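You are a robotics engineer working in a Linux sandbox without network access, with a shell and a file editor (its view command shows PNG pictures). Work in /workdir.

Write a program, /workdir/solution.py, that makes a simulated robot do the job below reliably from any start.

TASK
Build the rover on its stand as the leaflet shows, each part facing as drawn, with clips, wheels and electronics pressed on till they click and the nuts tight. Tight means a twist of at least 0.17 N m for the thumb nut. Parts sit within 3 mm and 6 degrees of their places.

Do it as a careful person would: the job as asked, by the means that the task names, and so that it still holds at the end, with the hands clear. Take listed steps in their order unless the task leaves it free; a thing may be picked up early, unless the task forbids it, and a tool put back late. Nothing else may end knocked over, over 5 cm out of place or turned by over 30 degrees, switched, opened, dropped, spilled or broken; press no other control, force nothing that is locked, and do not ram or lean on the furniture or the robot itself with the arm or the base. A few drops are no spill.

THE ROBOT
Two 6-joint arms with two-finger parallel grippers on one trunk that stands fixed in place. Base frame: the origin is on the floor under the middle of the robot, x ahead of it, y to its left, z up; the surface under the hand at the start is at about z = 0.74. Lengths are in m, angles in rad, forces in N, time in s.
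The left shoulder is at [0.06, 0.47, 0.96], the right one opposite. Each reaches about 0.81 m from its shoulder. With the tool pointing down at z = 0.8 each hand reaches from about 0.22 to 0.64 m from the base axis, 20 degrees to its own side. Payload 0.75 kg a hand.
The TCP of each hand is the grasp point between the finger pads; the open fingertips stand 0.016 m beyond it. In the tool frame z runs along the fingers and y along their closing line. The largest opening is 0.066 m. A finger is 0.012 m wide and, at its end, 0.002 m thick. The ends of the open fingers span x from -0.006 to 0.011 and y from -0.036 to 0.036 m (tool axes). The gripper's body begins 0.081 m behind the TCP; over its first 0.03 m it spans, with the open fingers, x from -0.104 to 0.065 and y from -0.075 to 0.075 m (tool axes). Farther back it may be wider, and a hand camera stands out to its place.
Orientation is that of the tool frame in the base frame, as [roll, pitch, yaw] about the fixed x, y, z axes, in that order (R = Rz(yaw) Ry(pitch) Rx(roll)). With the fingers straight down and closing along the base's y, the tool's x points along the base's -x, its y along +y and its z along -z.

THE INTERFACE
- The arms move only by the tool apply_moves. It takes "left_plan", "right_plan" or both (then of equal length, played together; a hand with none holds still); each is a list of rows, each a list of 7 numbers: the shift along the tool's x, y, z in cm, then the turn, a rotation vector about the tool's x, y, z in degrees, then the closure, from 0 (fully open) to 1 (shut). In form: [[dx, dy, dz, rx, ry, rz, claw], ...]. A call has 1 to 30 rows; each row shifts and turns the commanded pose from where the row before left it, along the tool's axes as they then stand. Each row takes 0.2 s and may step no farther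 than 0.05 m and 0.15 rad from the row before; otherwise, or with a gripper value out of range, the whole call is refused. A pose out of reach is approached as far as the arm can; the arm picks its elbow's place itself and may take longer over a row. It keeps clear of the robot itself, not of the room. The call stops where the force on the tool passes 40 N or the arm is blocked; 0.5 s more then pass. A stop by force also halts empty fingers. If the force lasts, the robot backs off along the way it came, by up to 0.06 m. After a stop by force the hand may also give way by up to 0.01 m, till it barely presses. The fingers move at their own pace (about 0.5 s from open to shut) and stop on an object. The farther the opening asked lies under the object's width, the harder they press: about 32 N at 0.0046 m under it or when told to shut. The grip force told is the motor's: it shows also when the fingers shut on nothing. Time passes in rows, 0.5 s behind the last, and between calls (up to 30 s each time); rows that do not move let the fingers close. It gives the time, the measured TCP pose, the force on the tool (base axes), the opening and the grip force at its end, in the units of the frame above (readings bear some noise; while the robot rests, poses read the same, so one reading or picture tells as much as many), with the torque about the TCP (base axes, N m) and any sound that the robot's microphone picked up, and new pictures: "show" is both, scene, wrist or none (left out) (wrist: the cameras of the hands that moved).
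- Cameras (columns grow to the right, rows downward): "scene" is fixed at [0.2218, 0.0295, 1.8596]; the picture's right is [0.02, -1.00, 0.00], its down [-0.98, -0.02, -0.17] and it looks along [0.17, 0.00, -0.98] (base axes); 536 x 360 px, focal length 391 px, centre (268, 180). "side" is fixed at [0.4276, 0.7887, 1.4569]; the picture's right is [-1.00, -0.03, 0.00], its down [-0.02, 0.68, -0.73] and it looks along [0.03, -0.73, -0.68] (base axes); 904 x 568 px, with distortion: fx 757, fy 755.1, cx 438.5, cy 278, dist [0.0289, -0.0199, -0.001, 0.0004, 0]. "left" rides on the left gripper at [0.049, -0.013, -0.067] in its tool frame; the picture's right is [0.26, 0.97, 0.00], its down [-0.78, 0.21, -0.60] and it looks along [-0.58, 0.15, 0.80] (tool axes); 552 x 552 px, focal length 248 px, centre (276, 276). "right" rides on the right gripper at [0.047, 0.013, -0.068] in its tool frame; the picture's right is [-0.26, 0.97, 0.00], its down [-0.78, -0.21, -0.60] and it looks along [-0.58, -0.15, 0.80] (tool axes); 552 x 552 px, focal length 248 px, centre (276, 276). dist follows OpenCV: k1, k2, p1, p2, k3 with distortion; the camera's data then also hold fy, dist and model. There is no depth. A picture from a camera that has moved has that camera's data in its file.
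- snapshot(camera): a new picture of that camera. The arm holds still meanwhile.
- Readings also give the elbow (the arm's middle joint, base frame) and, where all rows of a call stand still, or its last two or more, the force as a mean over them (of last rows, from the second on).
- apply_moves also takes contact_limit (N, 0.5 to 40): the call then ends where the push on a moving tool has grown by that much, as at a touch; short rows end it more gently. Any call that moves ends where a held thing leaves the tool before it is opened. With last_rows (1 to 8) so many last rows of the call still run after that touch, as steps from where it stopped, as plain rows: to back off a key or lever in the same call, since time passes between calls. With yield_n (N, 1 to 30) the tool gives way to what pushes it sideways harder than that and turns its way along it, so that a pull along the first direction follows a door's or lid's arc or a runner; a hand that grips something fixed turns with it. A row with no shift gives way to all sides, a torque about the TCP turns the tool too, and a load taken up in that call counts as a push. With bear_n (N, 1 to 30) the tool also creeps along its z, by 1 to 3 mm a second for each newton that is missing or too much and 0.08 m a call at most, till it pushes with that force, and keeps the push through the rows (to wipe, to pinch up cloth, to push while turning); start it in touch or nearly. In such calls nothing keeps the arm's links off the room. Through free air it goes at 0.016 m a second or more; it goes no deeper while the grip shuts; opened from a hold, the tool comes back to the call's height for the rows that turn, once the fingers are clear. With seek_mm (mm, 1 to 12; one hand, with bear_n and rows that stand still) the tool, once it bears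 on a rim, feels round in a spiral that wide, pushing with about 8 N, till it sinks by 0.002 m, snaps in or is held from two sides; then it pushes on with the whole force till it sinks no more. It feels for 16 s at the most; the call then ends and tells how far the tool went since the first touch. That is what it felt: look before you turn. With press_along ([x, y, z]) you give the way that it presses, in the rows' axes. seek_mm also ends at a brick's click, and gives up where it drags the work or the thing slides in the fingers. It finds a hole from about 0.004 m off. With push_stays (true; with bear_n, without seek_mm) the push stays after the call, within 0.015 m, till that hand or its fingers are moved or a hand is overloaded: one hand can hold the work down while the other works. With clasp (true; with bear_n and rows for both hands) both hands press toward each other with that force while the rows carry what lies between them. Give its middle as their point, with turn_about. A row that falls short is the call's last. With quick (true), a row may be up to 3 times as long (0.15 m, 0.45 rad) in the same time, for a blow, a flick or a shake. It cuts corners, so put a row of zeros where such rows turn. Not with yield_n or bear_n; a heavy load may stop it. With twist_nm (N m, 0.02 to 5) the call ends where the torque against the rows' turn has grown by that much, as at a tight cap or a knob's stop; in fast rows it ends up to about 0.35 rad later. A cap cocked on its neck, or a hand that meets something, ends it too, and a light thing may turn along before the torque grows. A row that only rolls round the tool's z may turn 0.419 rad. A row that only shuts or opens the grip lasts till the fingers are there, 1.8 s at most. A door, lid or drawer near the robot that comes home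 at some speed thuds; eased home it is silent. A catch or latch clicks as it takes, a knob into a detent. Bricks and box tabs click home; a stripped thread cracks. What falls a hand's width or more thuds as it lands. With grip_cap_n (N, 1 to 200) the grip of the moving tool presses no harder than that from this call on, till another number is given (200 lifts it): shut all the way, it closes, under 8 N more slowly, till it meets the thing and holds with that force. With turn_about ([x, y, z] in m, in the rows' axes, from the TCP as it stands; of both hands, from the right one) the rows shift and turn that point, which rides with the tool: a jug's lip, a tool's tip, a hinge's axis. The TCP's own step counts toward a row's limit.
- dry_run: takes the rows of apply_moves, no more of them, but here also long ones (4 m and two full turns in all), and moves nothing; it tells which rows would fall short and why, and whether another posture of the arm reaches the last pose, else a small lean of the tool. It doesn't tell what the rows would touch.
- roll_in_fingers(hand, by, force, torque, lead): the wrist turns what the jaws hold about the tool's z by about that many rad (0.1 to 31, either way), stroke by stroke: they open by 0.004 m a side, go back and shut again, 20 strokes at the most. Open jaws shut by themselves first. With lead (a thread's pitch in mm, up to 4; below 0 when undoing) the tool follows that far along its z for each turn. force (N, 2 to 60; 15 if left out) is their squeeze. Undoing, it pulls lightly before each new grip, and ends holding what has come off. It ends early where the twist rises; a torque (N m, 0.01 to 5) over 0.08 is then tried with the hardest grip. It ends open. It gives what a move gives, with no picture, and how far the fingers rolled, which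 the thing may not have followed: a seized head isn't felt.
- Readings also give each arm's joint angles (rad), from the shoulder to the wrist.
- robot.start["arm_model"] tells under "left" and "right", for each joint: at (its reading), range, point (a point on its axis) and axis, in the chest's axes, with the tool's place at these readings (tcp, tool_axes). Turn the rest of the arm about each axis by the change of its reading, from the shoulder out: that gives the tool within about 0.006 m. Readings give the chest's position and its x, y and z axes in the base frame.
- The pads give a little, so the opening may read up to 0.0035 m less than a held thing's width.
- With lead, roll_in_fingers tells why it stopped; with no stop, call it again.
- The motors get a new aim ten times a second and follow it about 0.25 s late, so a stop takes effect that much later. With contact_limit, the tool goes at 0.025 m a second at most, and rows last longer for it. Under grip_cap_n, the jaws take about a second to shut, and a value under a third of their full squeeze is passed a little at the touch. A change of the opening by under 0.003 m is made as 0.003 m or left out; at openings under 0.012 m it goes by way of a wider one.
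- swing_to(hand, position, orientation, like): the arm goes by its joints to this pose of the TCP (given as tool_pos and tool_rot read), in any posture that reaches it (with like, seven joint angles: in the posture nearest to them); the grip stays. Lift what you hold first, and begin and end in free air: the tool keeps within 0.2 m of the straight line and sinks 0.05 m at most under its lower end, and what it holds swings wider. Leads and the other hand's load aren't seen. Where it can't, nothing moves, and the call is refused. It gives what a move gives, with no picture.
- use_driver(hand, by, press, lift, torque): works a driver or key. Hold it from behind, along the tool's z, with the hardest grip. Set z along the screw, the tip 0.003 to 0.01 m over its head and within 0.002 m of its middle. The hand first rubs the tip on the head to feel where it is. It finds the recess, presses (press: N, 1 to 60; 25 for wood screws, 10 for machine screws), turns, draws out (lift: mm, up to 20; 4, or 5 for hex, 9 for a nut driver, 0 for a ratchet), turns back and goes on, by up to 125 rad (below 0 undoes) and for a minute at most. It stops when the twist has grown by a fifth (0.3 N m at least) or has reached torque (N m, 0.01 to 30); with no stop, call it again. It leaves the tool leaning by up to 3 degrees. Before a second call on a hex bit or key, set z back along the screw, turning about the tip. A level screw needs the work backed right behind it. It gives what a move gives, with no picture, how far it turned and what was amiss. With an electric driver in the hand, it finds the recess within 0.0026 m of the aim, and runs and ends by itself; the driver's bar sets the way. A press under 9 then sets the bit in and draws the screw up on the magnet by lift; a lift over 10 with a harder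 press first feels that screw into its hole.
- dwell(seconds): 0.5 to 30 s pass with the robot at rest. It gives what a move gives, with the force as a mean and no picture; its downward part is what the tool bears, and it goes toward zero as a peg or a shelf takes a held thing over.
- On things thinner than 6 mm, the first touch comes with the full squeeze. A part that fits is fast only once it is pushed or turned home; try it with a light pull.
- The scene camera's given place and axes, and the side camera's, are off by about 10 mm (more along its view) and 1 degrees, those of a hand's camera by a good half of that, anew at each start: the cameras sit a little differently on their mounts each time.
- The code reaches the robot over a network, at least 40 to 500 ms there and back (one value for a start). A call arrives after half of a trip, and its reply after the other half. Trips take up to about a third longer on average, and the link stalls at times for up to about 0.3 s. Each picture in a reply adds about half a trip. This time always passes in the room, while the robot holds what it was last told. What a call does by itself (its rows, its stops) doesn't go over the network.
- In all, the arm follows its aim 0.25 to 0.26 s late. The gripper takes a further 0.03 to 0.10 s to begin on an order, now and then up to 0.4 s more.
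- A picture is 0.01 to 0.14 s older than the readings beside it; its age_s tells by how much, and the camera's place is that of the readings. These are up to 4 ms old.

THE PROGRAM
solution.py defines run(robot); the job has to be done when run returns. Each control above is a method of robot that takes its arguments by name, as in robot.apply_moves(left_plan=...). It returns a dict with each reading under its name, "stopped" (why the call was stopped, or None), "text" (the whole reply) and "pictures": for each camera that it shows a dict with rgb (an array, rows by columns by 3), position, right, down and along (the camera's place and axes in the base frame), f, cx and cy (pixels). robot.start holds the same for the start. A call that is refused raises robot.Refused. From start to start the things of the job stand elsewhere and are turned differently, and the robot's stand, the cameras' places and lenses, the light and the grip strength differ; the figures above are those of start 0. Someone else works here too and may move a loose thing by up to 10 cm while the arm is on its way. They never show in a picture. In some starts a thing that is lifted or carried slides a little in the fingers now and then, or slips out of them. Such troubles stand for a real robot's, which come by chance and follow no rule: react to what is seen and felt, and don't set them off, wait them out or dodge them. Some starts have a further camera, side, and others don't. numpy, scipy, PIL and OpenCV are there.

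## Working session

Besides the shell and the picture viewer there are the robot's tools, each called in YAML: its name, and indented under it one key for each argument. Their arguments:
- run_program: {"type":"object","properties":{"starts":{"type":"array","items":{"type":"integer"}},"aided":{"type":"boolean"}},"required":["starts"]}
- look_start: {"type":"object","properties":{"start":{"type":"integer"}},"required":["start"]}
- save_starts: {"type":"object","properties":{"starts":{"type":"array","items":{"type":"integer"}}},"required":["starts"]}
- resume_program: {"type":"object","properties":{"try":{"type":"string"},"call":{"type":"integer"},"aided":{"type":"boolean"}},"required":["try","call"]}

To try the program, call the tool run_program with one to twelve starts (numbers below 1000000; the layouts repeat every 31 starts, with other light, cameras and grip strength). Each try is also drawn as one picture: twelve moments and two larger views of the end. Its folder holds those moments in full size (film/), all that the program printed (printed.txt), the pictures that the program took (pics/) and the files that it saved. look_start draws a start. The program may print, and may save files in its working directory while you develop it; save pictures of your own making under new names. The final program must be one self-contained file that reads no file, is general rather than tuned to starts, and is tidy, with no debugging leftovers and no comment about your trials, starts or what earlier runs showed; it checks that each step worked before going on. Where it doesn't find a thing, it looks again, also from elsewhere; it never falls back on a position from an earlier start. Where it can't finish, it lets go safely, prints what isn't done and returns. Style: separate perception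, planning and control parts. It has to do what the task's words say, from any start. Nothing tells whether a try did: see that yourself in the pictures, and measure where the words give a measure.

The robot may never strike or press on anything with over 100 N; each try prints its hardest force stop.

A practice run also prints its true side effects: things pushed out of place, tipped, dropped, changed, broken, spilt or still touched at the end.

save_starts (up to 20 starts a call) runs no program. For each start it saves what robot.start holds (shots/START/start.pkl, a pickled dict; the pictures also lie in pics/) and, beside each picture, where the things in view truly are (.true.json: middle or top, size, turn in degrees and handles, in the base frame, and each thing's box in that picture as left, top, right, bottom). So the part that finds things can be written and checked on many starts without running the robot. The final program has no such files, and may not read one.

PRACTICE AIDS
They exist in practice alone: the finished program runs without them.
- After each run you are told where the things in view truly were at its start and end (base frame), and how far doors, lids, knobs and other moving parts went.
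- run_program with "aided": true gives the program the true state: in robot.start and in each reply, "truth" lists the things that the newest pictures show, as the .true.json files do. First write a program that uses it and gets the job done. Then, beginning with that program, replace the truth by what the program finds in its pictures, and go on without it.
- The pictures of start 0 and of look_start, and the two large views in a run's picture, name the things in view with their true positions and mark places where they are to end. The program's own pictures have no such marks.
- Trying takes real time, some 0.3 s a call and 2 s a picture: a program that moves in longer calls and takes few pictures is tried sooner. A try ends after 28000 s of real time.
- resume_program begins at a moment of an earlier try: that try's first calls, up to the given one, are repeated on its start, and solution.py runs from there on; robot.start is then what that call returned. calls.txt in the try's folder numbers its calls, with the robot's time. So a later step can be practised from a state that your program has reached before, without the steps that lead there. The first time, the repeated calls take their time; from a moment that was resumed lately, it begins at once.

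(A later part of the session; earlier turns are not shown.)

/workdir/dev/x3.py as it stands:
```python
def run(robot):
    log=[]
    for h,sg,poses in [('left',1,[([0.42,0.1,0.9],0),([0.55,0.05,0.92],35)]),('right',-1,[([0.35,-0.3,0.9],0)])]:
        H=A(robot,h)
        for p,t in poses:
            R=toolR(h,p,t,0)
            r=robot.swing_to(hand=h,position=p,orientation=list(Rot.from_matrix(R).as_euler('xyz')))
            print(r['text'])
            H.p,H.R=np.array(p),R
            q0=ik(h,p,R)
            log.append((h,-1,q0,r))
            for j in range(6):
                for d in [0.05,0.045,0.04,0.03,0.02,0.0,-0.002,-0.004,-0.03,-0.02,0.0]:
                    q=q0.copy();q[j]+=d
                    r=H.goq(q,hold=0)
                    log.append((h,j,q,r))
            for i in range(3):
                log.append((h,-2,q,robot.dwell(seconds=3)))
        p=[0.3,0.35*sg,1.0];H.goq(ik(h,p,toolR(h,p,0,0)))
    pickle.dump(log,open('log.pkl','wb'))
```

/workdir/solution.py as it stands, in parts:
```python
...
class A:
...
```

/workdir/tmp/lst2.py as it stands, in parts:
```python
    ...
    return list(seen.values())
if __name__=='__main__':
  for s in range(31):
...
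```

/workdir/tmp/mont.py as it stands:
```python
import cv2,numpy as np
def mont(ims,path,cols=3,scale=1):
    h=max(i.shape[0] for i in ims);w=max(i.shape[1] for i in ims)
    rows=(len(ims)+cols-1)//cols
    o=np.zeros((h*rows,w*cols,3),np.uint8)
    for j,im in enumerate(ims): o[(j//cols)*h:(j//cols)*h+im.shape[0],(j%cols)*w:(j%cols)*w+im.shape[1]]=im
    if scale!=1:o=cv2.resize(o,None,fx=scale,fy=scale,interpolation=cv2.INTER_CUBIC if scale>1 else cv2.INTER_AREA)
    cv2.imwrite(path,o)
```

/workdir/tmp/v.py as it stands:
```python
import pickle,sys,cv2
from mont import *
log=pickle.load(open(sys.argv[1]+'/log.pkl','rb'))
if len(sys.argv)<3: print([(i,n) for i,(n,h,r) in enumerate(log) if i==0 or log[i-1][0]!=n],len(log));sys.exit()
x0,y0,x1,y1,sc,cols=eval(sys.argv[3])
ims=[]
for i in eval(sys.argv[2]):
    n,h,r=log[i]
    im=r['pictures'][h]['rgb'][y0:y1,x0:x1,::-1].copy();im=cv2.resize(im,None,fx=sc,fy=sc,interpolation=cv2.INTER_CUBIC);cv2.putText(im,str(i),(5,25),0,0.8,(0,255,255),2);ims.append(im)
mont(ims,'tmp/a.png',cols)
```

View /workdir/tmp/a.png

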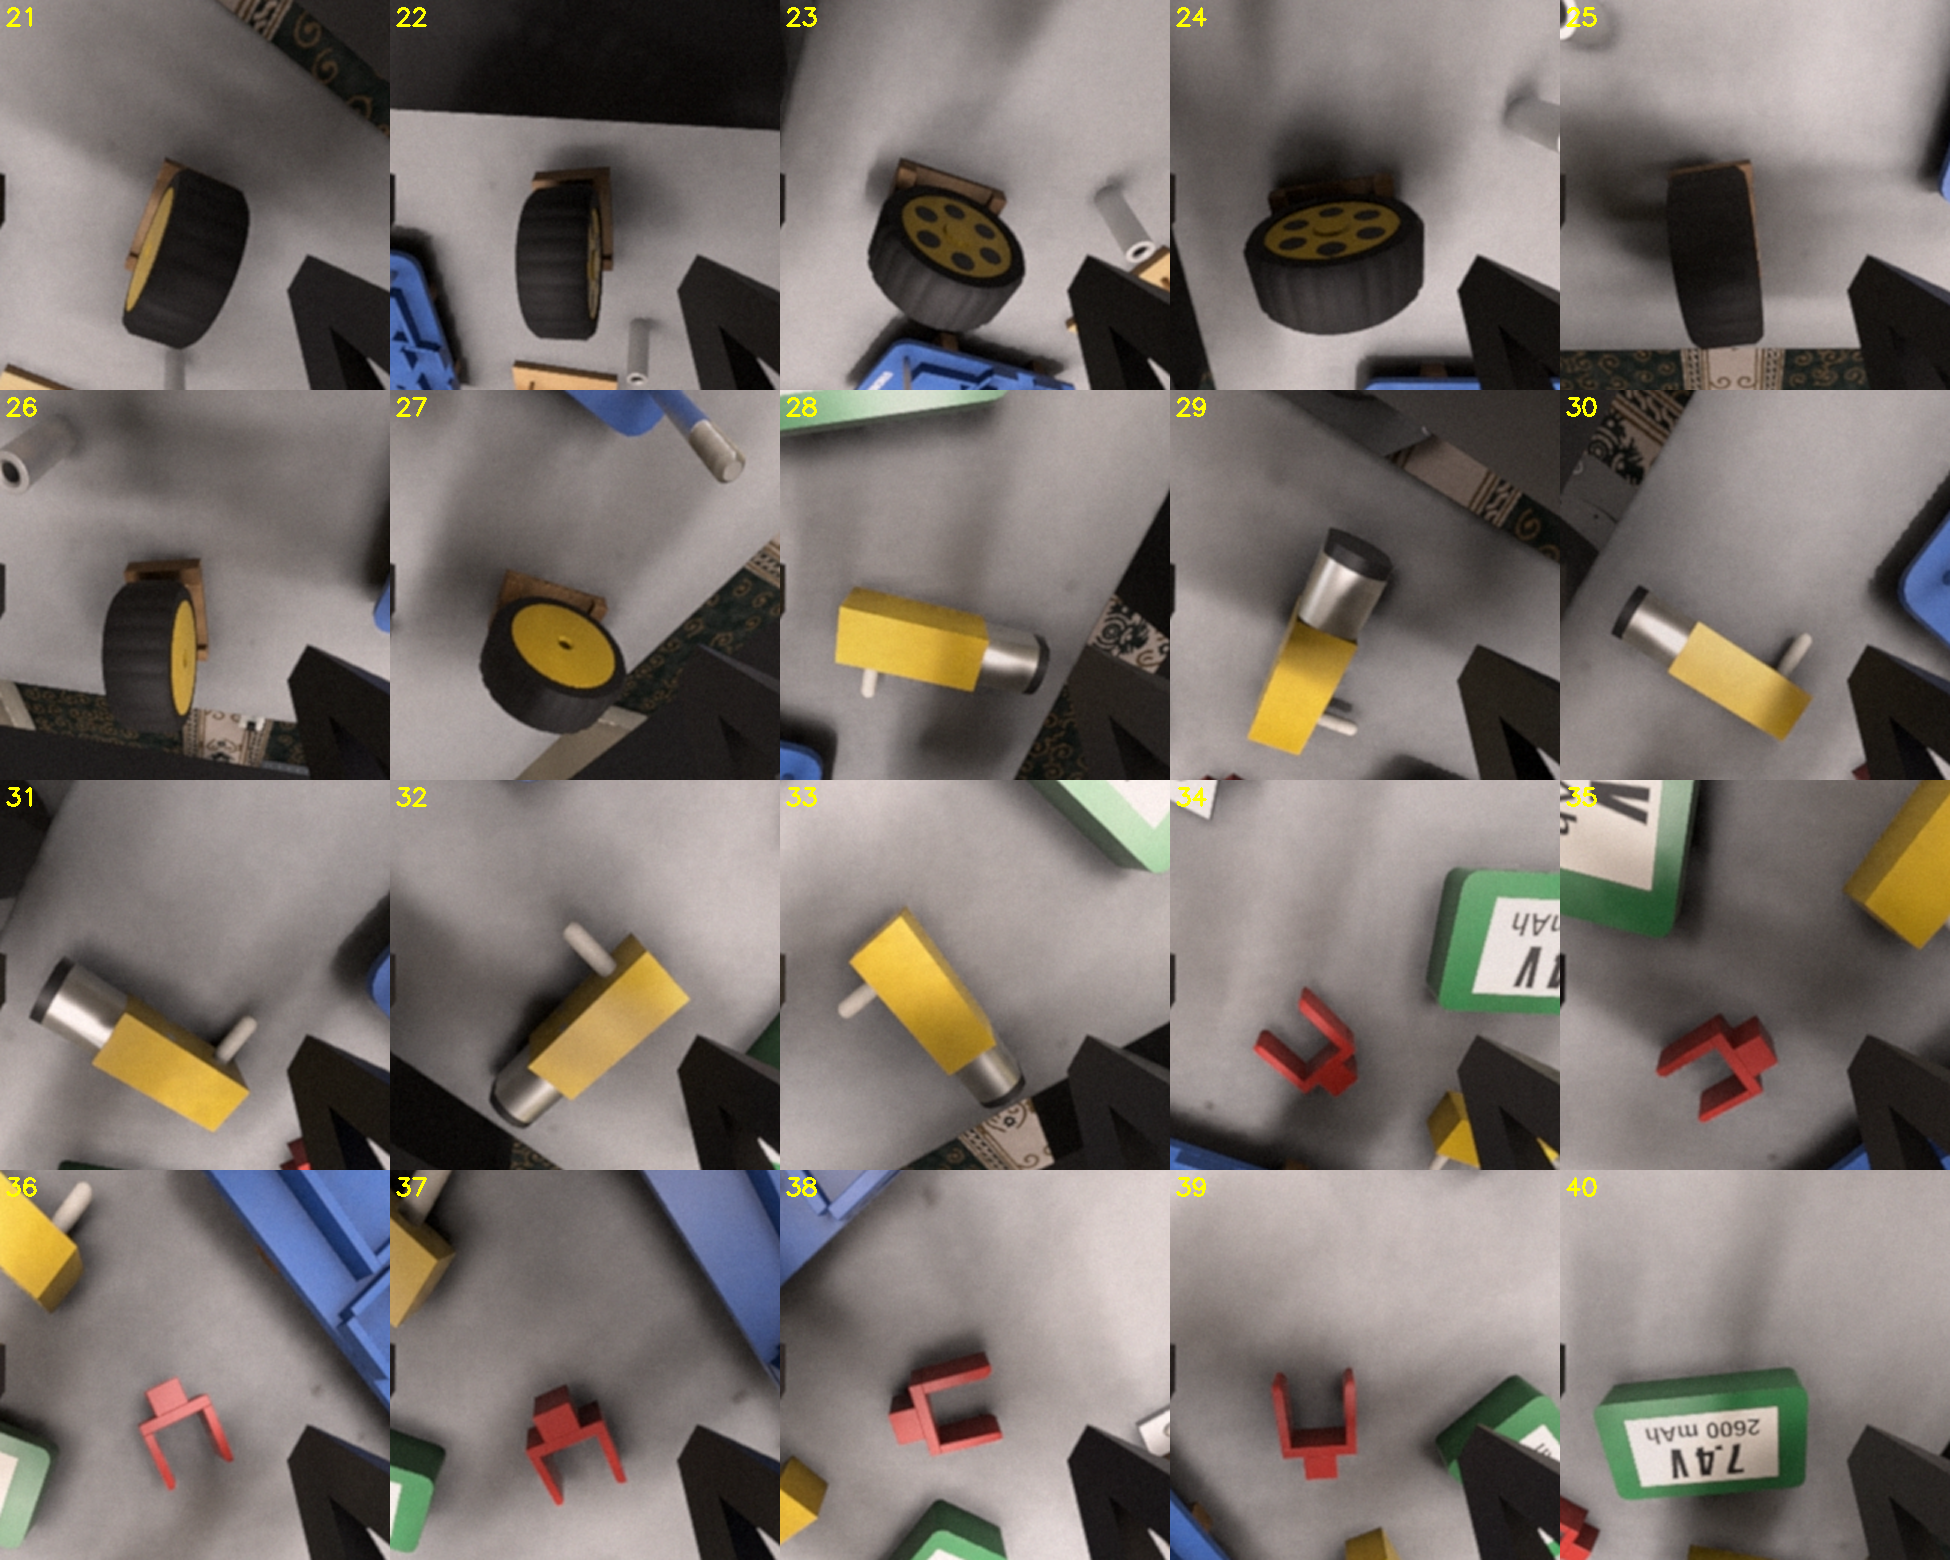

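```bash
cd /workdir; python3 tmp/v.py runs/008_start23 "[46,47,48,50,52,53,55,57]" "(90,40,430,380,1.45,4)"; cp tmp/a.png tmp/b.png;  python3 tmp/v.py runs/008_start23 "[59,60,61,62,63,64,65,66,67,68,71,72,74,75,76,77,78,79,80,81]" "(170,120,370,320,1.9,5)"
```

```text
(no output)
```

View /workdir/tmp/b.png

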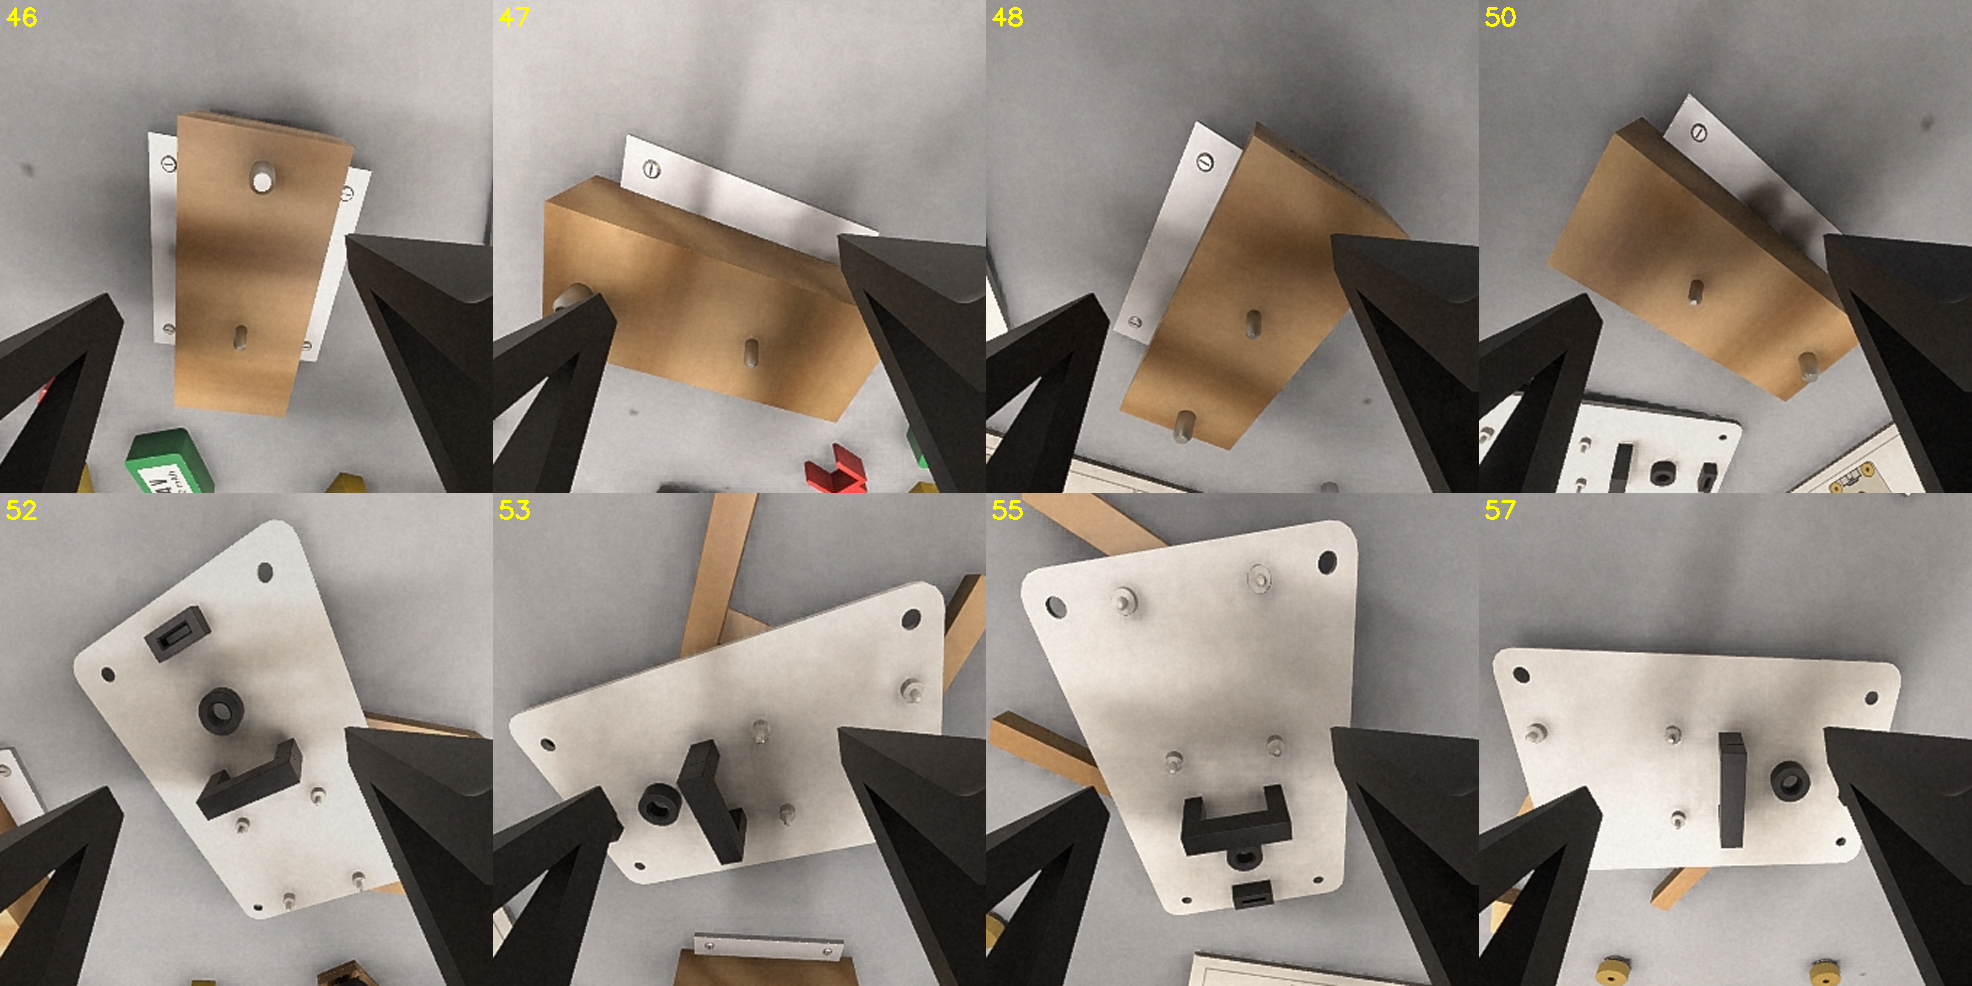

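View /workdir/tmp/a.png

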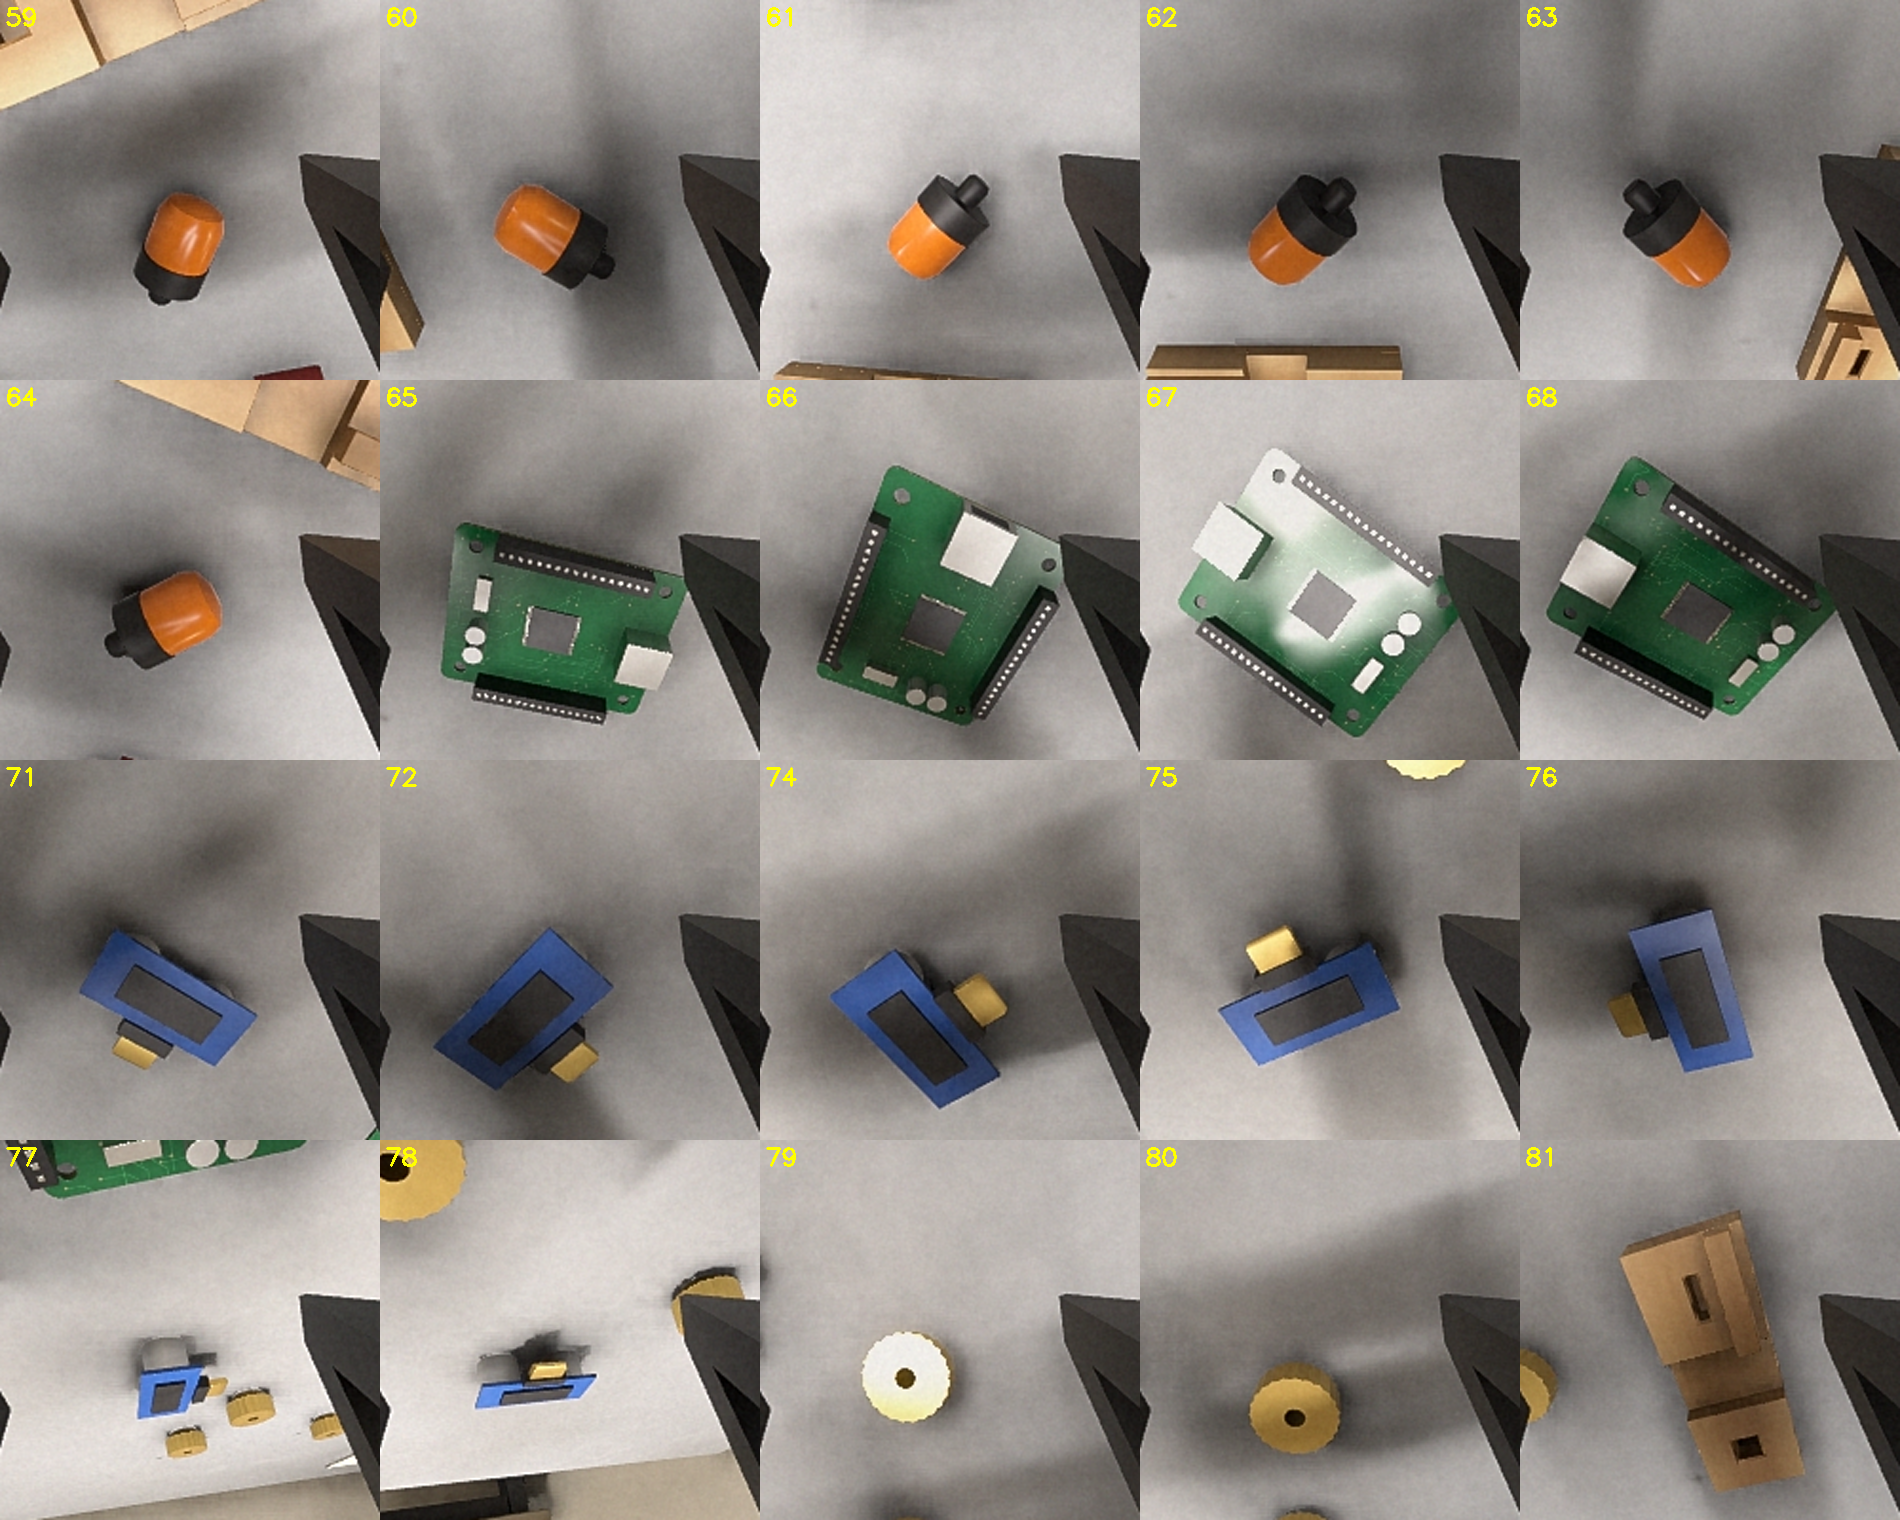

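```bash
cd /workdir
mkdir -p src; cat > src/a_geometry.py <<'E'
"""Builds the rover kit on its stand.

Lengths are in mm and angles in rad; poses are 4 x 4 matrices in the robot's base frame.
Parts: geometry, models of the kit, perception, planning, control, and the job itself.
"""
import itertools

import cv2
import numpy as np
from scipy.spatial import ConvexHull
from scipy.spatial.transform import Rotation

# ======================================================================================
# Geometry
# ======================================================================================

DEG = np.pi / 180
EX, EY, EZ = np.eye(3)
TABLE_Z = 740.0


def norm(v):
    return float(np.linalg.norm(v))


def unit(v):
    v = np.asarray(v, float)
    return v / np.maximum(np.linalg.norm(v, axis=-1, keepdims=True), 1e-12)


def rot(vector):
    """Rotation matrix of a rotation vector."""
    return cv2.Rodrigues(np.asarray(vector, float))[0]


def rotvec(matrix):
    return Rotation.from_matrix(matrix[:3, :3]).as_rotvec()


def angle_between(a, b):
    return float(np.arccos(np.clip(unit(a) @ unit(b), -1, 1)))


def turn_onto(a, b):
    """The shortest rotation that takes direction a to direction b."""
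    axis = np.cross(a, b)
    if norm(axis) < 1e-9:
        axis = np.cross(a, EX if abs(unit(a)[0]) < 0.9 else EY)
    return rot(unit(axis) * angle_between(a, b))


def pose(position=(0, 0, 0), rotation=np.eye(3)):
    T = np.eye(4)
    T[:3, :3], T[:3, 3] = rotation, position
    return T


def spin(vector, about=(0, 0, 0)):
    """Rigid turn by a rotation vector about a point."""
    R = rot(vector)
    return pose(np.asarray(about, float) - R @ about, R)


def inv(T):
    return pose(-T[:3, :3].T @ T[:3, 3], T[:3, :3].T)


def apply(T, points):
    return np.asarray(points, float) @ T[:3, :3].T + T[:3, 3]


def orthonormal(R):
    u, _, v = np.linalg.svd(R)
    return u @ v


def twist(step, about):
    """Rigid motion of a 6-vector (shift, turn about a point)."""
    return pose(step[:3]) @ spin(step[3:], about)


def gap(A, B):
    """Shift and turn, in the outer frame, that lead from pose A to pose B."""
    return np.r_[B[:3, 3] - A[:3, 3], rotvec(B[:3, :3] @ A[:3, :3].T)]


def blend(A, B, share):
    return twist(gap(A, B) * share, A[:3, 3]) @ A


def wrap(angle):
    return (angle + np.pi) % (2 * np.pi) - np.pi


def along(axis, u, v, w):
    """Points from coordinates across (u, v) and along (w) a named axis."""
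    u, v, w = np.broadcast_arrays(u, v, w)
    order = {"x": (w, u, v), "y": (u, w, v), "z": (u, v, w)}[axis]
    return np.stack(order, -1).reshape(-1, 3).astype(float)


def box(x, y, z):
    return np.array(list(itertools.product(x, y, z)), float)


def lathe(profile, at=(0, 0), axis="z", sides=16):
    """Corners of a round body, from (radius, height) pairs."""
    a = np.arange(sides) * 2 * np.pi / sides
    r, h = np.array(profile, float).T[:, :, None]
    r = r * 2 / (1 + np.cos(np.pi / sides))
    return along(axis, at[0] + r * np.cos(a), at[1] + r * np.sin(a), h)


def rod(radius, span, at=(0, 0), axis="z", sides=16):
    return lathe([(radius, span[0]), (radius, span[1])], at, axis, sides)


def slab(half_x, half_y, radius, z):
    """Corners of a plate with rounded corners."""
    a = (np.arange(4)[:, None] + np.linspace(0, 1, 5)).ravel() * np.pi / 2
    sx, sy = np.repeat([1, -1, -1, 1], 5), np.repeat([1, 1, -1, -1], 5)
    x, y = sx * (half_x - radius) + radius * np.cos(a), sy * (half_y - radius) + radius * np.sin(a)
    return along("z", x, y, np.array(z, float)[:, None])


class Solid:
    """A convex body of one material."""

    def __init__(self, corners, material):
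        self.corners, self.material = corners, material
        hull = ConvexHull(corners)
        _, first = np.unique(hull.equations.round(5), axis=0, return_index=True)
        self.normals, self.offsets = hull.equations[first, :3], hull.equations[first, 3]
        self.centre = (corners.min(0) + corners.max(0)) / 2
        self.radius = np.linalg.norm(corners - self.centre, axis=1).max()
        self.edges = []
        for f, (triangle, beside) in enumerate(zip(hull.simplices, hull.neighbors)):
            for k, g in enumerate(beside):
                n1, n2 = hull.equations[f, :3], hull.equations[g, :3]
                if g > f and n1 @ n2 < 0.99999:
                    self.edges.append((triangle[k - 1], triangle[k - 2], n1, n2))


class Shape:
    """A rigid thing made of convex solids, with points spread along its edges."""

    def __init__(self, pieces, spacing=2.0):
        self.solids = [Solid(corners, material) for corners, material in pieces]
        self.corners = np.vstack([s.corners for s in self.solids])
        self.low, self.high = self.corners.min(0), self.corners.max(0)
        self.centre = (self.low + self.high) / 2
        self.radius = np.linalg.norm(self.corners - self.centre, axis=1).max()
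        self.centres = np.array([s.centre for s in self.solids])
        self.radii = np.array([s.radius for s in self.solids])
        rows, start = [], 0
        for number, solid in enumerate(self.solids):
            for i, j, n1, n2 in solid.edges:
                length = norm(solid.corners[i] - solid.corners[j])
                count = max(1, round(length / spacing))
                if length > 0.3:
                    rows += [(start + i, start + j, number, (k + 0.5) / count, length / count, *n1, *n2)
                             for k in range(count)]
            start += len(solid.corners)
        rows = np.array(rows)
        self.ends, self.owner = rows[:, :2].astype(int), rows[:, 2].astype(int)
        self.share, self.length = rows[:, 3:4], rows[:, 4]
        self.n1, self.n2 = rows[:, 5:8], rows[:, 8:11]
        a, b = self.corners[self.ends[:, 0]], self.corners[self.ends[:, 1]]
        self.points, self.tangents = a + (b - a) * self.share, unit(b - a)
        self.sharp = (self.n1 * self.n2).sum(1) < np.cos(35 * DEG)

    def cast(self, origin, rays):
        """Distance, solid and normal of the first hit of unit rays (own frame)."""
        distance, owner = np.full(len(rays), np.inf), np.full(len(rays), -1)
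        normal = np.zeros((len(rays), 3))
        to = self.centres - origin
        ahead = to @ rays.T
        near = ((to ** 2).sum(1) - self.radii ** 2)[:, None] < ahead * np.abs(ahead)
        for number in np.flatnonzero(near.any(1)):
            solid, index = self.solids[number], np.flatnonzero(near[number])
            slope = rays[index] @ solid.normals.T
            slope[np.abs(slope) < 1e-12] = 1e-12
            t = -(solid.normals @ origin + solid.offsets) / slope
            entry = np.where(slope < 0, t, -np.inf)
            face = entry.argmax(1)
            first = entry[np.arange(len(index)), face]
            hit = (first < np.where(slope > 0, t, np.inf).min(1)) & (first > 0) & (first < distance[index])
            index = index[hit]
            distance[index], owner[index], normal[index] = first[hit], number, solid.normals[face[hit]]
        return distance, owner, normal
E
cat > tmp/rect.py <<'E'
import sys,pickle,cv2,numpy as np
sys.path.insert(0,'src');sys.path.insert(0,'tmp')
from a_geometry import *
from mont import mont
log=pickle.load(open('runs/008_start23/log.pkl','rb'))
def cam(i):
    n,h,r=log[i];c=r['pictures'][h]
    return c,pose(np.array(c['position'])*1000,orthonormal(np.array([c['right'],c['down'],c['along']]).T))
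def ortho(i,T,z,hx,hy,sc,C=None):
    c,C0=cam(i)
    if C is None:C=C0
    x,y=np.meshgrid(np.arange(-hx,hx,1/sc),np.arange(hy,-hy,-1/sc))
    P=apply(inv(C)@T,np.stack([x,y,x*0+z],-1))
    u=(P[...,0]/P[...,2]*c['f']+c['cx']-.5).astype('f4');v=(P[...,1]/P[...,2]*c['f']+c['cy']-.5).astype('f4')
    im=cv2.remap(c['rgb'][...,::-1].copy(),u,v,cv2.INTER_CUBIC)
    for k in range(-200,200,10):
        for (a,b) in [((k+hx)*sc,None),(None,(hy-k)*sc)]:
            col=(0,255,255) if k==0 else (255,255,255)
            if a is not None: im[::6,int(a):int(a)+1]=col if 0<=a else im[::6,int(a):int(a)+1]
            elif 0<=b: im[int(b):int(b)+1,::6]=col
    cv2.putText(im,str(i),(5,25),0,0.8,(0,255,255),2)
    return im
if __name__=='__main__':
    T=pose([357,157,743],rot([0,0,-92*DEG]))
    mont([ortho(i,T,14,80,110,3) for i in [0,2,5,9]],'tmp/a.png',4)
E
python3 tmp/rect.py
```

```text
(no output)
```

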